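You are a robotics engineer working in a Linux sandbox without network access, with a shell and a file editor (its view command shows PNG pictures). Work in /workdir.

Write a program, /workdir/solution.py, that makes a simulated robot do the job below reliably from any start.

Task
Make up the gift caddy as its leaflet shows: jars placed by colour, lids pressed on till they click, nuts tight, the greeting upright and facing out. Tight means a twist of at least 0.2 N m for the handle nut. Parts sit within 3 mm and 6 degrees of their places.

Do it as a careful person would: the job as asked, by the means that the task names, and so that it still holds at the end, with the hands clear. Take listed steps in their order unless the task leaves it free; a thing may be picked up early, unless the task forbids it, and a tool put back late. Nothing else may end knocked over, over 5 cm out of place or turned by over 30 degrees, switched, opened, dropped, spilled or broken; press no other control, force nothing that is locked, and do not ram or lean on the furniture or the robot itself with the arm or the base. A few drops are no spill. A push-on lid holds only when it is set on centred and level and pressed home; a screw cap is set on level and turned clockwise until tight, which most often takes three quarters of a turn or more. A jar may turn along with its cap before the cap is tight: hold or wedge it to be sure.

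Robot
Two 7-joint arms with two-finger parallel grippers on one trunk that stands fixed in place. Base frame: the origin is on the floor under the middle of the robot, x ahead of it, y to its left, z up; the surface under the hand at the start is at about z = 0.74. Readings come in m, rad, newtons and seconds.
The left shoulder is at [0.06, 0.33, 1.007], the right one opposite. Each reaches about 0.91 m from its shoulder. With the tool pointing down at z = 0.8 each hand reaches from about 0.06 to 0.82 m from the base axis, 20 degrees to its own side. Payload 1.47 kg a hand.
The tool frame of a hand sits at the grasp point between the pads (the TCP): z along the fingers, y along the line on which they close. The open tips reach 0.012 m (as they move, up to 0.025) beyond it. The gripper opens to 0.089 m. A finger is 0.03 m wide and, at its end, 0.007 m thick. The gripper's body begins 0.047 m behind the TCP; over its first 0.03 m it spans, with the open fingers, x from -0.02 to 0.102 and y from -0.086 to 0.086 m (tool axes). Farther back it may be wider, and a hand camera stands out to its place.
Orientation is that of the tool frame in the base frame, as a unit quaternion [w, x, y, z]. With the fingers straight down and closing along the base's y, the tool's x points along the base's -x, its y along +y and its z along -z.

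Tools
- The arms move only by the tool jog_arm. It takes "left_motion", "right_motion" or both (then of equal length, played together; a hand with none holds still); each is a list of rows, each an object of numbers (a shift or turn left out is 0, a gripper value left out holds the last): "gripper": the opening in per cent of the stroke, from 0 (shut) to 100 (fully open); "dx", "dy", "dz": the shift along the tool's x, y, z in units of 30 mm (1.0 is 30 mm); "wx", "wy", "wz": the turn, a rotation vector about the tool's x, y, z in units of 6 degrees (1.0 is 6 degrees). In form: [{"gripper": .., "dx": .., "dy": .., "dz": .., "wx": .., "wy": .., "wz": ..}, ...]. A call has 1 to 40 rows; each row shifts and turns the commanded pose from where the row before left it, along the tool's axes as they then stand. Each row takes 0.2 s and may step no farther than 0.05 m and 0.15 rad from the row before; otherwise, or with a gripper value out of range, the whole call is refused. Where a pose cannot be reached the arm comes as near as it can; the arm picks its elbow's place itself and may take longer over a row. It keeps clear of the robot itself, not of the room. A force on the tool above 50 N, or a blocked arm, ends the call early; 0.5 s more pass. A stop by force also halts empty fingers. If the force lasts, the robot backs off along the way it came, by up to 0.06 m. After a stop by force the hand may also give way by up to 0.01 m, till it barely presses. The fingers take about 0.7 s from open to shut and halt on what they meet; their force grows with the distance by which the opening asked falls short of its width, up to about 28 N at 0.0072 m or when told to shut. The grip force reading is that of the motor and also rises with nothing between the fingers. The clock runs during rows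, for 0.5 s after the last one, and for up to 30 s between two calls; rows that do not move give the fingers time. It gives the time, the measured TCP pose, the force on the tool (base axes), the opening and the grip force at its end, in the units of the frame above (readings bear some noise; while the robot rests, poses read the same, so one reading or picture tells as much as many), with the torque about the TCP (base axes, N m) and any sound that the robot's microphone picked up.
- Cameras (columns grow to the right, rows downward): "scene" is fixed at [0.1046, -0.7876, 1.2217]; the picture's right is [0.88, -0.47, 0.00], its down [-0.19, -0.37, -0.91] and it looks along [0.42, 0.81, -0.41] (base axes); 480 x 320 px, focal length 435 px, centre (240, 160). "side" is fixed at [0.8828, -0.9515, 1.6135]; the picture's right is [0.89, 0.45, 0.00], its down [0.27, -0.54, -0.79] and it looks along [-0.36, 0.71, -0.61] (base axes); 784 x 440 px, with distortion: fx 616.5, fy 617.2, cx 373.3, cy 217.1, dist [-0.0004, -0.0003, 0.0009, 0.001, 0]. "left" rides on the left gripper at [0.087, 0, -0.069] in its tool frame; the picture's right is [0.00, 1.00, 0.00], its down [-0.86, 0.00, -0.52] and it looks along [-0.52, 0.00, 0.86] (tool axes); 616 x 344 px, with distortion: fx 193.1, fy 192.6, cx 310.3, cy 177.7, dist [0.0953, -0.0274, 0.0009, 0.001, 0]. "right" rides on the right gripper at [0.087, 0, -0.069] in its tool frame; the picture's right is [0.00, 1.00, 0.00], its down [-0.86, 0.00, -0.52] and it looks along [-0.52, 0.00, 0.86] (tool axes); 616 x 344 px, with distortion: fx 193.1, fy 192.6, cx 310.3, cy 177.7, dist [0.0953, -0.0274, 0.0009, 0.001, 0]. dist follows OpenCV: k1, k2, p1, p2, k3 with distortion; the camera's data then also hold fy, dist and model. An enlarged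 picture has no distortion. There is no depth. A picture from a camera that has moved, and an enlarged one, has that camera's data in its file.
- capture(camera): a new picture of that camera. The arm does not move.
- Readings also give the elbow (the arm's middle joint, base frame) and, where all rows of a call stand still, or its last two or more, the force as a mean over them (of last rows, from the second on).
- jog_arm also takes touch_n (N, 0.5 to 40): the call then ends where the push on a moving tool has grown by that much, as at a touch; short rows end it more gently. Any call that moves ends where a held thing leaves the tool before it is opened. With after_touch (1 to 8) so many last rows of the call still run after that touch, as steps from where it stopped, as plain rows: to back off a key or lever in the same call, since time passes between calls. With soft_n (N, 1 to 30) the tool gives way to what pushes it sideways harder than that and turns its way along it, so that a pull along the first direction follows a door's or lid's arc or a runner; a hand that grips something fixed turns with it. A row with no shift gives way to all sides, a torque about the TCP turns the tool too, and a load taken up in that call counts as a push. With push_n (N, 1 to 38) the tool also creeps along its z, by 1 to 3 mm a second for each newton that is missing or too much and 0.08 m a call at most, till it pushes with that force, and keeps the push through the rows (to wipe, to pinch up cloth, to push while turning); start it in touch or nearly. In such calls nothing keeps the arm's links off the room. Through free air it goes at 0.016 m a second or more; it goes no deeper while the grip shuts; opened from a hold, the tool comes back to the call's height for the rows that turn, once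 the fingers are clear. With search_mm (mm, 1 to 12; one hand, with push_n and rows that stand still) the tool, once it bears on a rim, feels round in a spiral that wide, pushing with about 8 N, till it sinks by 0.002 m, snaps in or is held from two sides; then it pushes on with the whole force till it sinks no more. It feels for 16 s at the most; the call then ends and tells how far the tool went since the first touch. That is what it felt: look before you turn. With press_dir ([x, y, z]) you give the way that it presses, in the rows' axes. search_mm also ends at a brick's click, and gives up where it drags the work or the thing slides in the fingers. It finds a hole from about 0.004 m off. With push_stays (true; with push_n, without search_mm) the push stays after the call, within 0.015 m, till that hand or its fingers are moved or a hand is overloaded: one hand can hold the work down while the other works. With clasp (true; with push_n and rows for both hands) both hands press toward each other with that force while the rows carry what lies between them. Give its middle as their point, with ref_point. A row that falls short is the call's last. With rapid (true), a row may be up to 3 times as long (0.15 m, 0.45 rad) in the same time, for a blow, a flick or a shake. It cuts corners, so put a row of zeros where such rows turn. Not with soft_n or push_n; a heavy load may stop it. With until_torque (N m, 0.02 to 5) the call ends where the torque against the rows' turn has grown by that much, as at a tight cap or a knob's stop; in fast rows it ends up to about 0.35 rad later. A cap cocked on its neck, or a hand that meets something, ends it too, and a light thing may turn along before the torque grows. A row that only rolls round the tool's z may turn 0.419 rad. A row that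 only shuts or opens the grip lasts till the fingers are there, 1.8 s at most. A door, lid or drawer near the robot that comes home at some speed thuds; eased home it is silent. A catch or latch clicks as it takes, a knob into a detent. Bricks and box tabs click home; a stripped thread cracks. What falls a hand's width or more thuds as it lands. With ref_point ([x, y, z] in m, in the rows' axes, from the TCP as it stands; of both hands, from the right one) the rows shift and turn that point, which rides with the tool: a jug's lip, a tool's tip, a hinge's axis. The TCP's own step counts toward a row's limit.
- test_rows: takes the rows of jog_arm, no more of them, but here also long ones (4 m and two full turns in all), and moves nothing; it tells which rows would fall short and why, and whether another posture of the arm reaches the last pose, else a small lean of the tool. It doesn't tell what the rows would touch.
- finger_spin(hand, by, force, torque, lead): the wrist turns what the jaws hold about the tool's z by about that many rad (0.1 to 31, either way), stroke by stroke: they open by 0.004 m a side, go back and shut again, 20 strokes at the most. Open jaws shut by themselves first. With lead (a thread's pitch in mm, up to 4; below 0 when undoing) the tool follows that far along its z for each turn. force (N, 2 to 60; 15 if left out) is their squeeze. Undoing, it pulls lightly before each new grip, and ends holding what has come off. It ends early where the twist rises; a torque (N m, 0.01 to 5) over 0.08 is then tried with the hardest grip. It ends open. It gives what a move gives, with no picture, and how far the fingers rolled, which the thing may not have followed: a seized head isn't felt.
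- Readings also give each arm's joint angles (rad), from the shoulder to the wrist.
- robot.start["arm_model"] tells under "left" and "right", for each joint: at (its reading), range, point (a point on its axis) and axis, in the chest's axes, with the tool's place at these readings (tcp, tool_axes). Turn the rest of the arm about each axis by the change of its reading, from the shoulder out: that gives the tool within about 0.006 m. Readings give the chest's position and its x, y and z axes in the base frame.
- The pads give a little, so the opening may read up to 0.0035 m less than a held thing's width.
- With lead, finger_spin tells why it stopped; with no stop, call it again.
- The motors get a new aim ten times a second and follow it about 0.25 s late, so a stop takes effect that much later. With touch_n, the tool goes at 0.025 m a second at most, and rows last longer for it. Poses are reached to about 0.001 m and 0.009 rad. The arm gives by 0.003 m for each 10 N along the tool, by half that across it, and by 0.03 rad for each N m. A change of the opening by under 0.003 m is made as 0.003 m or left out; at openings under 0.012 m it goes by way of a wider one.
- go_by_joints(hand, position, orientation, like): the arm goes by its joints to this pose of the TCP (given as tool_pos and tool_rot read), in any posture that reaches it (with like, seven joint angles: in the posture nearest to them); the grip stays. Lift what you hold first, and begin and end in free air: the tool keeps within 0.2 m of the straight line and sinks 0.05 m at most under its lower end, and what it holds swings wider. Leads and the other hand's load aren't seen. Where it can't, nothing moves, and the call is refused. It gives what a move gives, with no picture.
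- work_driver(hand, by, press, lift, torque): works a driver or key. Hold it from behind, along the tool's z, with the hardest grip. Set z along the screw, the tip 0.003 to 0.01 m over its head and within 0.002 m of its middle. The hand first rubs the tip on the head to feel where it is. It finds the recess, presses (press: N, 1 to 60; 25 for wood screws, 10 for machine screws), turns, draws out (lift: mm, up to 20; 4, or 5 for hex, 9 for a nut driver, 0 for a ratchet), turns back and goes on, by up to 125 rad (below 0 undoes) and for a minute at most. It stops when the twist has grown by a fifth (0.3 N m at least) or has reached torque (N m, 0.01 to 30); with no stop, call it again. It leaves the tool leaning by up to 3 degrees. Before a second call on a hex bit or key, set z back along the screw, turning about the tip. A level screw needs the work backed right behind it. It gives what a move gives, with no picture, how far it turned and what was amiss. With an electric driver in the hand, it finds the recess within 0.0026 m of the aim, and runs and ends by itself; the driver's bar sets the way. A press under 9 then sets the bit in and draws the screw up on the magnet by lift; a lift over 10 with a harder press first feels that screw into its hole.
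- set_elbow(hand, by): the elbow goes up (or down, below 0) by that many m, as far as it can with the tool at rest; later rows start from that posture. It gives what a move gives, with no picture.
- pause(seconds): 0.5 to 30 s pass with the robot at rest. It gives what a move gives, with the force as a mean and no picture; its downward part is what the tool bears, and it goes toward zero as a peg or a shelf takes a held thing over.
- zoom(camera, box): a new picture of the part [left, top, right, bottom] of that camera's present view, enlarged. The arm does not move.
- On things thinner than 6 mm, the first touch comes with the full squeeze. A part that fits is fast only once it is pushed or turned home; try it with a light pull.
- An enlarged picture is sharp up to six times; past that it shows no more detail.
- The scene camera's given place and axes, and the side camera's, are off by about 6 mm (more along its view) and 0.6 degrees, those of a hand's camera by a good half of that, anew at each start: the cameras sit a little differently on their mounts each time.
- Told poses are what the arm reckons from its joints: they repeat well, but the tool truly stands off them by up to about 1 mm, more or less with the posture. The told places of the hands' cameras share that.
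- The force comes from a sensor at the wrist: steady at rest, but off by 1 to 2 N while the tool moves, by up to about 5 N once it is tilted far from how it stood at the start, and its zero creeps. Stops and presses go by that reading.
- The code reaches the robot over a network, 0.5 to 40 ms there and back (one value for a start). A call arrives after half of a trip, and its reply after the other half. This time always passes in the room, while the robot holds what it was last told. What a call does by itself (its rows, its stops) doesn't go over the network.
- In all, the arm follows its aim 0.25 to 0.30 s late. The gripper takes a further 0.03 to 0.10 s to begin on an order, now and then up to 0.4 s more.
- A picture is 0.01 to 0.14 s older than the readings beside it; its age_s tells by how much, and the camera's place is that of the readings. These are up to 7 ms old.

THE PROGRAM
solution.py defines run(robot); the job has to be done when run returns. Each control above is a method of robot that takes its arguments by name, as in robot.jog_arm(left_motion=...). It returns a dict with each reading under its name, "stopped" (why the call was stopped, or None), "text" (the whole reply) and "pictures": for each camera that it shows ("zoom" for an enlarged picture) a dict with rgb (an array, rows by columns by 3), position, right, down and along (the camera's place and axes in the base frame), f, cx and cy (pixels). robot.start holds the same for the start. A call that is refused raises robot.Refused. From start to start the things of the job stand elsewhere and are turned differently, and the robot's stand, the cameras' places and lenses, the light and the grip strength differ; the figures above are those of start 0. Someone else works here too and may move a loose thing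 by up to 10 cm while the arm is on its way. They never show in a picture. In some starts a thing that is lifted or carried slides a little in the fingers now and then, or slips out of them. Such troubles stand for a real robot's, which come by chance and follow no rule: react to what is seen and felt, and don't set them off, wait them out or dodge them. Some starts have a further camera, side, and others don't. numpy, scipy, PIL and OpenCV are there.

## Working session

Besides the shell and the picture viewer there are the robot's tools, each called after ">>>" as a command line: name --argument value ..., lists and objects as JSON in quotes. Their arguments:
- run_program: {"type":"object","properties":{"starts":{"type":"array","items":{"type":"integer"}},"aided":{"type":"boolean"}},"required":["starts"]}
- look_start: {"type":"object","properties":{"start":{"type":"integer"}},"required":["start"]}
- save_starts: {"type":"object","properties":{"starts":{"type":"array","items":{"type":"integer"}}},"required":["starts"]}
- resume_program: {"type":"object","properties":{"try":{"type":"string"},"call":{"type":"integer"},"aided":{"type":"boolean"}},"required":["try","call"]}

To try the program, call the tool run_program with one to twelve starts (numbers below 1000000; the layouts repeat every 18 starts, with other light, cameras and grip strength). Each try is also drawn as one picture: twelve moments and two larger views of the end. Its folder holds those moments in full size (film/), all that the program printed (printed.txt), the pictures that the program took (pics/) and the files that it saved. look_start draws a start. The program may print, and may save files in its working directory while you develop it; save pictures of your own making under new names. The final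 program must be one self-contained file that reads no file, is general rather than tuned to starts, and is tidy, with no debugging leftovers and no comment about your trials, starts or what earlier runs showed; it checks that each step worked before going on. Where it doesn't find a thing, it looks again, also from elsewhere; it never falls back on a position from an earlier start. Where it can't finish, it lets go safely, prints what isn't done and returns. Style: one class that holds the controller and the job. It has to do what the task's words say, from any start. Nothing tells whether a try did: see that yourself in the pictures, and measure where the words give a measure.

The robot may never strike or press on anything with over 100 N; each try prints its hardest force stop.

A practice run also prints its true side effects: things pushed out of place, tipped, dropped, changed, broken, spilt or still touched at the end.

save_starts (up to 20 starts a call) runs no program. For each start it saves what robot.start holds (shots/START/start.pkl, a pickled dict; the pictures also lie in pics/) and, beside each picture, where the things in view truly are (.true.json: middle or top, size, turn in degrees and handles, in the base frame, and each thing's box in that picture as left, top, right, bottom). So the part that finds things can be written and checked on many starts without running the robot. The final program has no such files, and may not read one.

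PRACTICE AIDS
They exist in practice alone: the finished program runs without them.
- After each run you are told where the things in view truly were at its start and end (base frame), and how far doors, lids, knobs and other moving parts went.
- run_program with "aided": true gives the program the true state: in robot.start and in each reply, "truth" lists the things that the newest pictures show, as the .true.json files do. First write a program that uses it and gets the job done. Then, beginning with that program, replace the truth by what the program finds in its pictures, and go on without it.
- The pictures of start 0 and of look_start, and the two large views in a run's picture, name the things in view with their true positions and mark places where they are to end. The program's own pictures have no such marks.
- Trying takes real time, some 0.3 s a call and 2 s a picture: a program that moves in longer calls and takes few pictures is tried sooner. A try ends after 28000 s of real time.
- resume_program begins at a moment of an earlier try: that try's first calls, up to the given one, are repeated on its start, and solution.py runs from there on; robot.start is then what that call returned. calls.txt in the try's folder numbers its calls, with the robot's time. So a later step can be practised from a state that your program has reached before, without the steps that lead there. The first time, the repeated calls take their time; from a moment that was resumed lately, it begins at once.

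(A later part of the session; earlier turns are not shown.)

```bash
cd /workdir && ls -la . src dev && wc -l src/*.py && cat dev/build.sh
```

```text
.:
total 64
drwxr-xr-x  8 agent agent  4096 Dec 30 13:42 .
drwxr-xr-x 22 root  root   4096 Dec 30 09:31 ..
drwxr-xr-x  2 agent agent  4096 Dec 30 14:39 dev
drwxr-xr-x  2 agent agent  4096 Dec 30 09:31 pics
drwxr-xr-x 27 agent agent  4096 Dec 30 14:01 runs
drwxr-xr-x 20 agent agent  4096 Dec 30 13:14 shots
-rw-r--r--  1 agent agent 30924 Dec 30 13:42 solution.py
drwxr-xr-x  2 agent agent  4096 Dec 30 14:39 src
drwxr-xr-x  3 agent agent  4096 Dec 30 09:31 start0

dev:
total 14736
drwxr-xr-x 2 agent agent    4096 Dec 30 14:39 .
drwxr-xr-x 8 agent agent    4096 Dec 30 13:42 ..
-rw-r--r-- 1 agent agent  474653 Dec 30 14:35 a.png
-rw-r--r-- 1 agent agent 1291069 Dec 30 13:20 b.png
-rw-r--r-- 1 agent agent    4865 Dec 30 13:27 base.py
-rwxr-xr-x 1 agent agent     221 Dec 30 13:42 build.sh
-rw-r--r-- 1 agent agent  581810 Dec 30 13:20 c.png
-rw-r--r-- 1 agent agent    1644 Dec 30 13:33 cad.py
-rw-r--r-- 1 agent agent    1180 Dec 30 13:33 cad2.py
-rw-r--r-- 1 agent agent     977 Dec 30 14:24 calib.py
-rw-r--r-- 1 agent agent    3962 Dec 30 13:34 cams006.pkl
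-rw-r--r-- 1 agent agent    2517 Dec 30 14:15 colours.py
-rw-r--r-- 1 agent agent    1044 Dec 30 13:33 dims.py
-rw-r--r-- 1 agent agent    1286 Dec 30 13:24 kin.py
-rw-r--r-- 1 agent agent    3038 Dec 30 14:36 leaf.pkl
-rw-r--r-- 1 agent agent 3640501 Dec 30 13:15 m_left.png
-rw-r--r-- 1 agent agent 4131524 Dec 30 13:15 m_scene.png
-rw-r--r-- 1 agent agent 4798517 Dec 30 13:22 m_side.png
-rw-r--r-- 1 agent agent     864 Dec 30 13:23 mont.py
-rw-r--r-- 1 agent agent   15205 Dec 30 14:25 mounts.pkl
-rw-r--r-- 1 agent agent    2028 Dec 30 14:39 off.py
-rw-r--r-- 1 agent agent    1349 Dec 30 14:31 parts.py
-rw-r--r-- 1 agent agent    1744 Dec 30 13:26 pic.py
-rw-r--r-- 1 agent agent    1440 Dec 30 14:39 plan.py
-rw-r--r-- 1 agent agent     737 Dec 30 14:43 t.py
-rw-r--r-- 1 agent agent     400 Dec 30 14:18 t2.py
-rw-r--r-- 1 agent agent    1501 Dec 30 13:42 t_survey.py
-rw-r--r-- 1 agent agent     279 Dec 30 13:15 truth.py
-rw-r--r-- 1 agent agent    1247 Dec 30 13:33 v.py
-rw-r--r-- 1 agent agent   44554 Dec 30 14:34 world.pkl

src:
total 84
drwxr-xr-x 2 agent agent  4096 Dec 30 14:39 .
drwxr-xr-x 8 agent agent  4096 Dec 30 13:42 ..
-rw-r--r-- 1 agent agent  6677 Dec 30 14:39 p1_geom.py
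-rw-r--r-- 1 agent agent 14872 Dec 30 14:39 p2_parts.py
-rw-r--r-- 1 agent agent  8112 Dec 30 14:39 p3_fit.py
-rw-r--r-- 1 agent agent 11782 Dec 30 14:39 p4_find.py
-rw-r--r-- 1 agent agent  8280 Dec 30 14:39 p5_control.py
-rw-r--r-- 1 agent agent 11462 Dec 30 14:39 p6_look.py
-rw-r--r-- 1 agent agent  6808 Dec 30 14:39 p7_plan.py
  182 src/p1_geom.py
  287 src/p2_parts.py
  150 src/p3_fit.py
  220 src/p4_find.py
  165 src/p5_control.py
  191 src/p6_look.py
  110 src/p7_plan.py
 1305 total
#!/bin/bash
# build.sh [devfile] : solution.py = src/p*.py (+ dev tail)
cd /workdir; cat src/p*.py > solution.py; for f in "$@"; do cat dev/$f >> solution.py; done; python3 -m py_compile solution.py && rm -rf __pycache__
```

```bash
cd /workdir && cat src/p1_geom.py src/p2_parts.py
```

```text
"""Make up the gift caddy as its leaflet shows: dividers, jars, lids, bar, nuts and plaque.

Lengths are in metres, except in the tables of shapes, which are in millimetres.
A pose is a 4 x 4 matrix; a shape is a list of boxes and cylinders in the frame of its part.
"""
from collections import Counter
from functools import lru_cache
from itertools import product
from types import SimpleNamespace as Record

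import cv2
import numpy as np
from scipy.spatial.transform import Rotation

MM = 0.001
UP = np.array([0.0, 0.0, 1.0])


# ---------------------------------------------------------------- poses

def turn(vector):
    return cv2.Rodrigues(np.asarray(vector, float))[0]


def turn_vector(matrix):
    return Rotation.from_matrix(matrix[:3, :3]).as_rotvec()


def pose(position=(0, 0, 0), rotation=None):
    result = np.eye(4)
    result[:3, 3] = position
    if rotation is not None:
        result[:3, :3] = rotation[:3, :3]
    return result


def spin(axis, degrees):
    """The pose that only turns about the x (0), y (1) or z (2) axis."""
    return pose(rotation=turn(np.eye(3)[axis] * np.radians(degrees)))


def inverse(frame):
    return pose(-frame[:3, :3].T @ frame[:3, 3], frame[:3, :3].T)


def carry(frame, points):
    return np.asarray(points) @ frame[:3, :3].T + frame[:3, 3]


def nudge(six):
    return pose(six[:3], turn(six[3:]))


def lifted(frame, height):
    return pose(UP * height) @ frame


def unit(vector):
    return vector / np.maximum(np.linalg.norm(vector, axis=-1, keepdims=True), 1e-12)


def heading(frame):
    return np.degrees(np.arctan2(frame[1, 0], frame[0, 0]))


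def lean(frame):
    return np.degrees(np.arccos(np.clip(frame[2, 2], -1, 1)))


def blend(a, b, share):
    return pose(a[:3, 3] + share * (b[:3, 3] - a[:3, 3]),
                a[:3, :3] @ turn(share * turn_vector(inverse(a) @ b)))


def stride(a, b, step):
    """How many rows it takes from one pose to the other, at `step` metres or 0.12 rad a row."""
    change = inverse(a) @ b
    return max(np.linalg.norm(change[:3, 3]) / step, np.linalg.norm(turn_vector(change)) / 0.12)


def straight(a, b, step):
    count = max(1, int(np.ceil(stride(a, b, step))))
    return [blend(a, b, (i + 1) / count) for i in range(count)]


# ---------------------------------------------------------------- shapes

def box(x, y, z):
    """A box between the given limits (mm) along each axis."""
    limits = np.array([x, y, z], float) * MM
    return Record(round=False, centre=limits.mean(1), half=np.abs(limits[:, 1] - limits[:, 0]) / 2)


def cylinder(radius, z, x=0.0, y=0.0):
    """An upright cylinder (mm)."""
    solid = box((x - radius, x + radius), (y - radius, y + radius), z)
    solid.round = True
    return solid


def rim(solid, margin):
    """Points whose convex hull is the solid with a margin round it."""
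    signs = np.array(list(product((-1, 1), repeat=3)), float)
    if solid.round:
        signs = np.array([(np.cos(a), np.sin(a), z) for a in np.radians(range(0, 360, 20)) for z in (-1, 1)])
    return solid.centre + signs * (solid.half + margin)


def distance_to(shape, points):
    """Signed distance from each point to the shape."""
    result = np.full(points.shape[:-1], np.inf)
    for solid in shape:
        off = points - solid.centre
        out = np.abs(off) - solid.half
        if solid.round:
            out = np.stack([np.hypot(off[..., 0], off[..., 1]) - solid.half[0], out[..., 2]], -1)
        result = np.minimum(result, np.linalg.norm(np.maximum(out, 0), axis=-1) + np.minimum(out.max(-1), 0))
    return result


def hides(shape, points, eye):
    """Which points the shape hides from the eye (both in the shape's frame)."""
    ray = eye - points
    ray[np.abs(ray) < 1e-9] = 1e-9
    hidden = np.zeros(len(points), bool)
    for solid in shape:
        off, half = points - solid.centre, solid.half - 0.1 * MM
        a, b = (-half - off) / ray, (half - off) / ray
        near, far = np.minimum(a, b).max(1), np.maximum(a, b).min(1)
        if solid.round:
            square = (ray[:, :2] ** 2).sum(1)
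            middle = -(off[:, :2] * ray[:, :2]).sum(1) / square
            spread = middle ** 2 - ((off[:, :2] ** 2).sum(1) - half[0] ** 2) / square
            root = np.sqrt(np.maximum(spread, 0))
            near, far = np.maximum(near, middle - root), np.minimum(far, middle + root)
        hidden |= (near < far) & (far > 0) & (near < 1)
    return hidden


def sharp_edges(shape, step):
    """Points along the shape's outer edges, and the edges' directions."""
    points, tangents, first, second = [], [], [], []
    for solid in shape:
        if solid.round:
            angle = np.linspace(0, 2 * np.pi, max(16, int(2 * np.pi * solid.half[0] / step)), endpoint=False)
            outward = np.stack([np.cos(angle), np.sin(angle), 0 * angle], 1)
            for side in (-1, 1):
                points.append(solid.centre + outward * solid.half[0] + side * solid.half[2] * UP)
                tangents.append(np.cross(UP, outward))
                first.append(outward)
                second.append(np.tile(side * UP, (len(angle), 1)))
            continue
        for axis, s, t in product(range(3), (-1, 1), (-1, 1)):
            along, a, b = np.roll(np.eye(3), -axis, 0)
            count = max(1, int(2 * solid.half[axis] / step))
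            share = (np.arange(count)[:, None] + 0.5) / count * 2 - 1
            points.append(solid.centre + (share * along + s * a + t * b) * solid.half)
            for table, row in ((tangents, along), (first, s * a), (second, t * b)):
                table.append(np.tile(row, (count, 1)))
    points, tangents, first, second = map(np.vstack, (points, tangents, first, second))
    free = np.ones(len(points), bool)
    for s, t in ((1, 1), (1, -1), (-1, 1)):
        free &= distance_to(shape, points + 0.2 * MM * (s * first + t * second)) > 0
    return points[free], tangents[free]


def outline(shape, eye, step):
    """Points along the sides of the shape's cylinders as the eye sees them."""
    points = [np.zeros((0, 3))]
    for solid in shape:
        off = eye - solid.centre
        reach = np.hypot(off[0], off[1])
        if solid.round and reach > 1.2 * solid.half[0]:
            count = max(1, int(2 * solid.half[2] / step))
            heights = ((np.arange(count)[:, None] + 0.5) / count * 2 - 1) * solid.half[2]
            for side in (-1, 1):
                angle = np.arctan2(off[1], off[0]) + side * np.arccos(solid.half[0] / reach)
                points.append(solid.centre + solid.half[0] * np.array([np.cos(angle), np.sin(angle), 0]) + heights * UP)
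    points = np.vstack(points)
    return points, np.tile(UP, (len(points), 1))


def faces(solid, counts, top=True):
    """Points spread over a solid's sides and top, each in a row with the face's normal there."""
    rows = [(np.arange(count) + 0.5) / count * 2 - 1 for count in counts]
    if solid.round:
        ring = [np.array([np.cos(a), np.sin(a), 0]) for a in np.pi * rows[0]]
        found = [(out + z * UP, out) for out in ring for z in rows[2]]
        found += [(r * out + UP, UP) for out in ring for r in (0.45, 0.8) if top]
    else:
        found = [(np.insert(place, axis, side), side * np.eye(3)[axis]) for axis in range(3) for side in (-1, 1)
                 for place in product(*(row for i, row in enumerate(rows) if i != axis))]
    return np.array([(*(solid.centre + place * solid.half), *normal) for place, normal in found], np.float32)


def fringe(solid, counts, margin):
    """Points that show beside a solid, `margin` mm off its sides, each with the way from which it is seen so."""
    sides = [row for row in faces(solid, (*counts[:2], 1)) if not row[5]]
    return np.array([(*(row[:3] + row[3:] * margin * MM + side * solid.half[2] * UP), *unit(0.4 * UP - side * row[3:]))
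                     for row in sides for side in (-1, 1)], np.float32)


def model(shape, drawn=None, step=3.0, **more):
    """What is known of a kind of thing: its bulk, and the shape whose edges show in pictures."""
    drawn = shape if drawn is None else drawn
    low = np.min([solid.centre - solid.half for solid in shape], 0)
    high = np.max([solid.centre + solid.half for solid in shape], 0)
    return Record(shape=shape, drawn=drawn, step=step * MM, edges=sharp_edges(drawn, step * MM),
                  hull=sharp_edges(shape, max(step, 5.0) * MM)[0], middle=(low + high) / 2, half=(high - low) / 2,
                  corners=np.array(list(product(*zip(low, high)))), **more)


def gap(mover, frame, obstacles, enough=0.03):
    """The least distance from a model at this pose to the obstacles (model, pose), up to `enough`."""
    least = enough
    for other, place in obstacles:
        there = inverse(place) @ frame
        if (np.abs(carry(there, mover.middle) - other.middle) - other.half - np.abs(there[:3, :3]) @ mover.half).max() > least:
            continue
        for points, solid, change in ((mover.hull, other, there), (other.hull, mover, inverse(there))):
            points = carry(change, points)
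            points = points[(np.abs(points - solid.middle) < solid.half + max(least, 0)).all(1)]
            if len(points):
                least = min(least, distance_to(solid.shape, points).min())
    return least


# The caddy's frame: origin under the middle of the tray, x from the plaque's side to the back, z up.
FLOOR, POST_TOP, STUD_TOP, STUD_Y, RIB_Y = 6.0, 124.5, 146.0, 108.0, 34.0


def caddy_shape():
    shape = [box((-73, 73), (-112, 112), (0, FLOOR)), box((-81, -73), (-40, 40), (6.7, 9.7))]
    for s in (-1, 1):
        shape += [box((s * 67.1, s * 72.9), (-112, 112), (0, 36)), box((-67.1, 67.1), (s * 100.1, s * 112), (0, 36)),
                  box((-15.8, 15.8), (s * 103.8, s * 111.9), (36, POST_TOP)),
                  cylinder(2.7, (POST_TOP, STUD_TOP), y=s * STUD_Y),
                  box((-81, -78.1), (s * 30.3, s * 40), (9.7, 36.4)), box((-78.1, -72.9), (s * 35.6, s * 40), (9.7, 36.4))]
        for t in (-1, 1):
            shape.append(box((t * 2.75, t * 6.15), (s * 95.3, s * 100.1), (FLOOR, 32.4)))
            shape += [box((s * 62.3, s * 67.1), (y + t * 2.75, y + t * 6.15), (FLOOR, 32.4)) for y in (-RIB_Y, RIB_Y)]
    return shape


def plate_shape(length, height, notches=(), notch_z=(0, 0)):
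    """An upright plate, 4 mm thick along x."""
    rest = (0, notch_z[0]) if notch_z[0] else (notch_z[1], height)
    limits = [-length / 2, *(y + side for y in notches for side in (-2.5, 2.5)), length / 2]
    return [box((-2, 2), limits[i:i + 2], rest if i % 2 else (0, height)) for i in range(len(limits) - 1)]


def rack_shape(spacing):
    return [box((s * 2.6, s * 10.6), (t * spacing - 6, t * spacing + 6), (0, 8)) for s in (-1, 1) for t in (-1, 1)]


def tip_reach(width):
    """How far the finger tips reach beyond the TCP at this opening; they swing on links of 55 mm."""
    return np.sqrt(0.055 ** 2 - (width / 2 - 0.0089) ** 2) - 0.030


@lru_cache(maxsize=None)
def hand_model(width_mm):
    tip, pad = tip_reach(width_mm * MM) / MM, width_mm / 2
    shape = [box((-24, 32), (-53, 53), (-80, -46)), box((-38, 38), (-53, 53), (-150, -80)),
             cylinder(48, (-290, -150)), box((-59, -30), (-17, 17), (-121, -77)),
             box((74, 109), (-13, 13), (-100, -66)), box((37, 85), (-7, 7), (-126, -86))]
    for s in (-1, 1):
        shape += [box((-16, 16), (s * pad, s * (pad + 6.5)), (tip - 42, tip)),
                  box((-10, 10), (s * (pad + 6.5), s * (pad + 12.5)), (tip - 42, tip - 7)),
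                  box((-16, 16), (s * pad, s * (pad + 17)), (-60, tip - 39)),
                  box((-9, 9), (s * (pad + 17), s * (pad + 32)), (-85, tip - 45)),
                  box((-9, 9), (s * (pad + 32), s * (54 + 0.38 * width_mm)), (-90, tip - 53))]
    return model(shape, step=6)


def hand_at(width):
    return hand_model(round(width / MM))


BOARD_TOP, TABLE_TOP = 0.752, 0.740
LABEL_Z = (17.0, 43.0)


def plain(solid, counts, margin, step, colour, around=None, shape=None, holes=()):
    """The model of a thing that has one colour all over. A hole is drawn as a flat disc."""
    shape = shape or [solid]
    return model(shape, shape + list(holes), step, painted=[(colour, faces(solid, counts))],
                 beside=[(around or colour, fringe(solid, counts, margin))])


def leaflet_model():
    """The leaflet's sheet, known by the two dark pictures in its lowest row."""
    def spread(ys, zs):
        return np.array([(0, y * MM, z * MM, -1, 0, 0) for y in ys for z in zs], np.float32)

    return model([box((0, 4), (-210, 210), (0, 330))], step=10,
                 painted=[("warm", spread((-140, -120, -100, -80, -60, 75, 95, 115), (30, 45, 60, 72)))],
                 beside=[("warm", np.vstack([spread((-190, -170, -30, 0, 30, 165, 190), (20, 45, 70)),
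                                             spread(range(-180, 181, 40), (3, 96))]))])


def jar_model(colour):
    label = cylinder(26.1, LABEL_Z)
    rolls = faces(cylinder(21, (0, 57)), (9, 1, 0))
    return model([cylinder(26, (0, 48)), cylinder(24.3, (48, 60))], [label], 1.5, beside=[],
                 painted=[(colour, faces(label, (18, 1, 4), top=False)), (colour + " rolls", rolls)])


JARS = ("yellow jar", "green jar", "orange jar")
PLATES = ("short divider", "long divider", "plaque")
MODELS = {
    "board": plain(box((-170, 170), (-378, 378), (-12, 0)), (9, 20, 1), 10, 8, "warm", "tan"),
    "caddy": plain(box((-73, 73), (-112, 112), (0, 36)), (7, 10, 1), 9, 2.5, "brown", shape=caddy_shape()),
    "leaflet": leaflet_model(),
    "holder": plain(box((-81, -73), (-40, 40), (7, 10)), (2, 12, 1), 10, 3, "brass"),
    "short divider": model(plate_shape(132.6, 36, [0], (18, 36)), step=1.5),
    "long divider": model(plate_shape(198, 36, [-RIB_Y, RIB_Y], (0, 18.5)), step=1.5),
    "plaque": model(plate_shape(70, 44), step=1.5),
    **{kind: jar_model(kind.split()[0]) for kind in JARS},
    "lid": plain(cylinder(27, (0, 14)), (12, 1, 1), 5, 1.5, "red"),
    "bar": plain(box((-12, 12), (-121, 121), (0, 12)), (2, 14, 1), 6, 1.5, "brown",
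                 holes=[cylinder(3.5, (11, 12.25), y=y) for y in (-STUD_Y, STUD_Y)]),
    "nut": plain(cylinder(14, (0, 14)), (10, 1, 2), 4, 1.0, "brass"),
}

# The table's front and right edges are given in the board's frame, and so are the racks with the plates that they hold.
TABLE = model([box((-192, 400), (-404, 800), (-40, -12))], step=40)
RACKS = [(kind, pose((x * MM, y * MM, 0)), model(rack_shape(spacing))) for kind, x, y, spacing in (
    ("short divider", -4.5, -240, 46.5), ("short divider", 60.5, -240, 46.5),
    ("long divider", 125.5, -260, 70), ("plaque", -79.5, -200, 21.5))]

# The ranges of hue (degrees) and saturation that make up each colour, after the white balance.
COLOURS = {
    "warm": [(-30, 65, 0.2, 1)],
    "tan": [(25, 42, 0.22, 0.6)],
    "brown": [(-20, 23, 0.12, 0.62), (8, 25, 0.62, 1)],
    "red": [(-30, 7, 0.3, 1), (-45, -2, 0.08, 0.3)],
    "brass": [(35, 64, 0.55, 1)],
    "yellow": [(36, 50, 0.68, 1)],
    "orange": [(14, 27, 0.76, 1)],
    "green": [(75, 150, 0.28, 1)],
    "yellow rolls": [(24, 35, 0.55, 1)],
    "orange rolls": [(10, 23, 0.55, 1)],
    "green rolls": [(41, 66, 0.36, 0.75)],
}

# The hand camera as it is told to sit in the tool's frame, and a tool that points straight down.
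MOUNT = pose((0.087, 0, -0.069), np.array([[0, 1, 0], [-0.8558, 0, -0.5173], [-0.5173, 0, 0.8558]]).T)
MOUNT[:3, :3] = Rotation.from_matrix(MOUNT[:3, :3]).as_matrix()
DOWN = spin(1, 180)
STROKE = 0.0888
FULL_STRETCH = 0.645
HANDS = ("left", "right")
OTHER = {"left": "right", "right": "left"}
PARKED = {"left": pose((0.40, 0.42, 1.04)) @ spin(2, 180) @ DOWN, "right": pose((0.38, -0.40, 1.04)) @ spin(2, 180) @ DOWN}
SAFE_Z = BOARD_TOP + 0.165
NARROW, WIDE, BACK = 0.007, 0.012, 0.015  # The fingers' slack in and outside the caddy; how far they back off.
ROUND = (*JARS, "lid", "nut")


def at(x, y, z, yaw=0):
    return pose(np.array([x, y, z]) * MM) @ spin(2, yaw)


# The leaflet's steps: each part's kind, its place in the caddy's frame, and how far (mm) it slides down into it.
CELLS = [(kind, x, y) for kind, y in zip(JARS, (68, 0, -68)) for x in (-34.3, 34.3)]
LID_Z = FLOOR + 60 - 12
STEPS = [
    [("short divider", at(0, y, FLOOR, 90), 30) for y in (RIB_Y, -RIB_Y)],
    [("long divider", at(0, 0, FLOOR), 36)],
    [(kind, at(x, y, FLOOR), 36) for kind, x, y in CELLS],
    [("lid", at(x, y, LID_Z), 12) for _, x, y in CELLS],
    [("bar", at(0, 0, POST_TOP), STUD_TOP - POST_TOP)],
    [("nut", at(0, y, STUD_TOP), 0) for y in (STUD_Y, -STUD_Y)],
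    [("plaque", at(-75.55, 0, 9.7), 27)],
]


# ---------------------------------------------------------------- grasps

@lru_cache(maxsize=None)
def grasps(kind):
    """The ways to hold a thing, best first: the tool's pose in the thing's frame, and the width between the pads.

    Each comes from the height (mm) of the finger tips, their offset along the thing, and the tool's tilt
    about the line on which they close.
    """
    if kind in JARS:
        ways = [(39, 0, 0)] + [(height, 0, side * tilt) for side in (-1, 1) for height, tilt in
                               ((42, 10), (33, 20), (29, 32), (27, 45), (27, 56), (30, 75), (30, 90))]
    elif kind in ("lid", "nut"):
        ways = [(3, 0, 0), (5, 0, 0)] + [(2 + tilt / 4, 0, side * tilt) for side in (-1, 1) for tilt in (10, 20)]
    elif kind == "bar":
        ways = [(height + abs(tilt) / 4, offset, tilt) for height in (2.5, 6) for offset in (-40, 0, 40, 70)
                for tilt in (0, -10, 10, -20, 20) if height + abs(tilt) / 4 < 9]
    elif kind == "plaque":
        ways = [(29.5 + abs(tilt) / 4, offset, tilt) for offset in (-32, -28, 28, 32) for tilt in (0, -12, 12)]
    else:
        offsets = (0, -20, 20, -38, 38) if kind == "short divider" else (0, -10, 10, -66, 66)
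        ways = [(19, offset, tilt) for offset in offsets for tilt in (0, -13, 13, -25, 25, -36, 36)]
    half = MODELS[kind].half
    width, found = 2 * half[0], []
    for (height, offset, tilt), yaw in product(ways, (90, -90) if kind == "plaque" else (90,)):
        frame = at(0, offset, height, yaw) @ spin(1, tilt) @ DOWN @ pose((0, 0, -tip_reach(width)))
        wanted = 40 if kind == "bar" else 0
        cost = abs(tilt) / 15 + abs(offset - wanted) / 30 + abs(height - ways[0][0]) / 8
        if gap(hand_at(width + 0.012), frame, [(MODELS[kind], pose())]) > 0.004:
            found.append(Record(name=len(found), frame=frame, width=width, tilt=tilt, cost=cost))
    return sorted(found, key=lambda grasp: grasp.cost)


def symmetries(kind):
    """The turns about its z that leave a thing as it was."""
    return [spin(2, yaw) for yaw in range(0, 360, 10 if kind in ROUND else 360 if kind == "plaque" else 180)]


# ---------------------------------------------------------------- the arms' joints

def arm_chain(told, chest):
    """The arm's joint axes and tool pose with all joints at zero, in the base frame."""
    points, axes = carry(chest, told["point"]), unit(np.array(told["axis"]) @ chest[:3, :3].T)
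    tool = chest @ pose(told["tcp"], Rotation.from_matrix(np.array(told["tool_axes"]).T).as_matrix())
    for i, angle in enumerate(told["at"]):
        back = pose(points[i]) @ pose(rotation=turn(-angle * axes[i])) @ pose(-points[i])
        points[i + 1:], axes[i + 1:], tool = carry(back, points[i + 1:]), axes[i + 1:] @ back[:3, :3].T, back @ tool
    return Record(points=points, axes=axes, tool=tool, limits=np.array(told["range"]))


def forward(chain, angles):
    """The tool's pose, and each joint's point and axis, at these joint angles."""
    rotation, shift, points, axes = np.eye(3), np.zeros(3), [], []
    for point, axis, angle in zip(chain.points, chain.axes, angles):
        points.append(rotation @ point + shift)
        axes.append(rotation @ axis)
        rotation = rotation @ turn(axis * angle)
        shift = points[-1] - rotation @ point
    return pose(shift, rotation) @ chain.tool, np.array(points), np.array(axes)


def stretch(chain, goal):
    """How far the wrist's last bend lies from the shoulder with the tool at this pose."""
    wrist = carry(goal, (0, 0, -0.247)) - chain.points[0]
    return np.linalg.norm(wrist - 0.076 * unit(wrist - (wrist @ goal[:3, 2]) * goal[:3, 2]))


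def joints_for(chain, goal):
    """Joint angles that reach the pose with the elbow up and some travel to spare, or None."""
    if not 0.15 < stretch(chain, goal) < FULL_STRETCH:
        return None
    wrist = carry(goal, (0, 0, -0.247)) - chain.points[0]
    sense = chain.axes[0][2]
    angles = np.array([sense * np.arctan2(wrist[1], wrist[0]), 0.2, 0, 1.6, 0, 1.3, 0])
    left_over = inverse(forward(chain, angles)[0]) @ goal
    angles[6] = sense * np.radians(heading(left_over))
    for _ in range(25):
        tool, points, axes = forward(chain, angles)
        miss = np.r_[goal[:3, 3] - tool[:3, 3], 0.3 * cv2.Rodrigues(goal[:3, :3] @ tool[:3, :3].T)[0].ravel()]
        if np.linalg.norm(miss) < 2e-4:
            angles[6] = (angles[6] + np.pi) % (2 * np.pi) - np.pi
            spare = np.minimum(angles - chain.limits[:, 0], chain.limits[:, 1] - angles)
            sound = spare.min() > 0.25 and angles[3] > 0.68 and angles[5] > 0.25 and abs(angles[0]) < 1.5
            return angles if sound else None
        slopes = np.vstack([np.cross(axes, tool[:3, 3] - points).T, 0.3 * axes.T])
        slopes[:, 2] = 0
        change = slopes.T @ np.linalg.solve(slopes @ slopes.T + 1e-4 * np.eye(6), miss)
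        angles = angles + change * min(1, 0.5 / np.abs(change).max())
    return None
```

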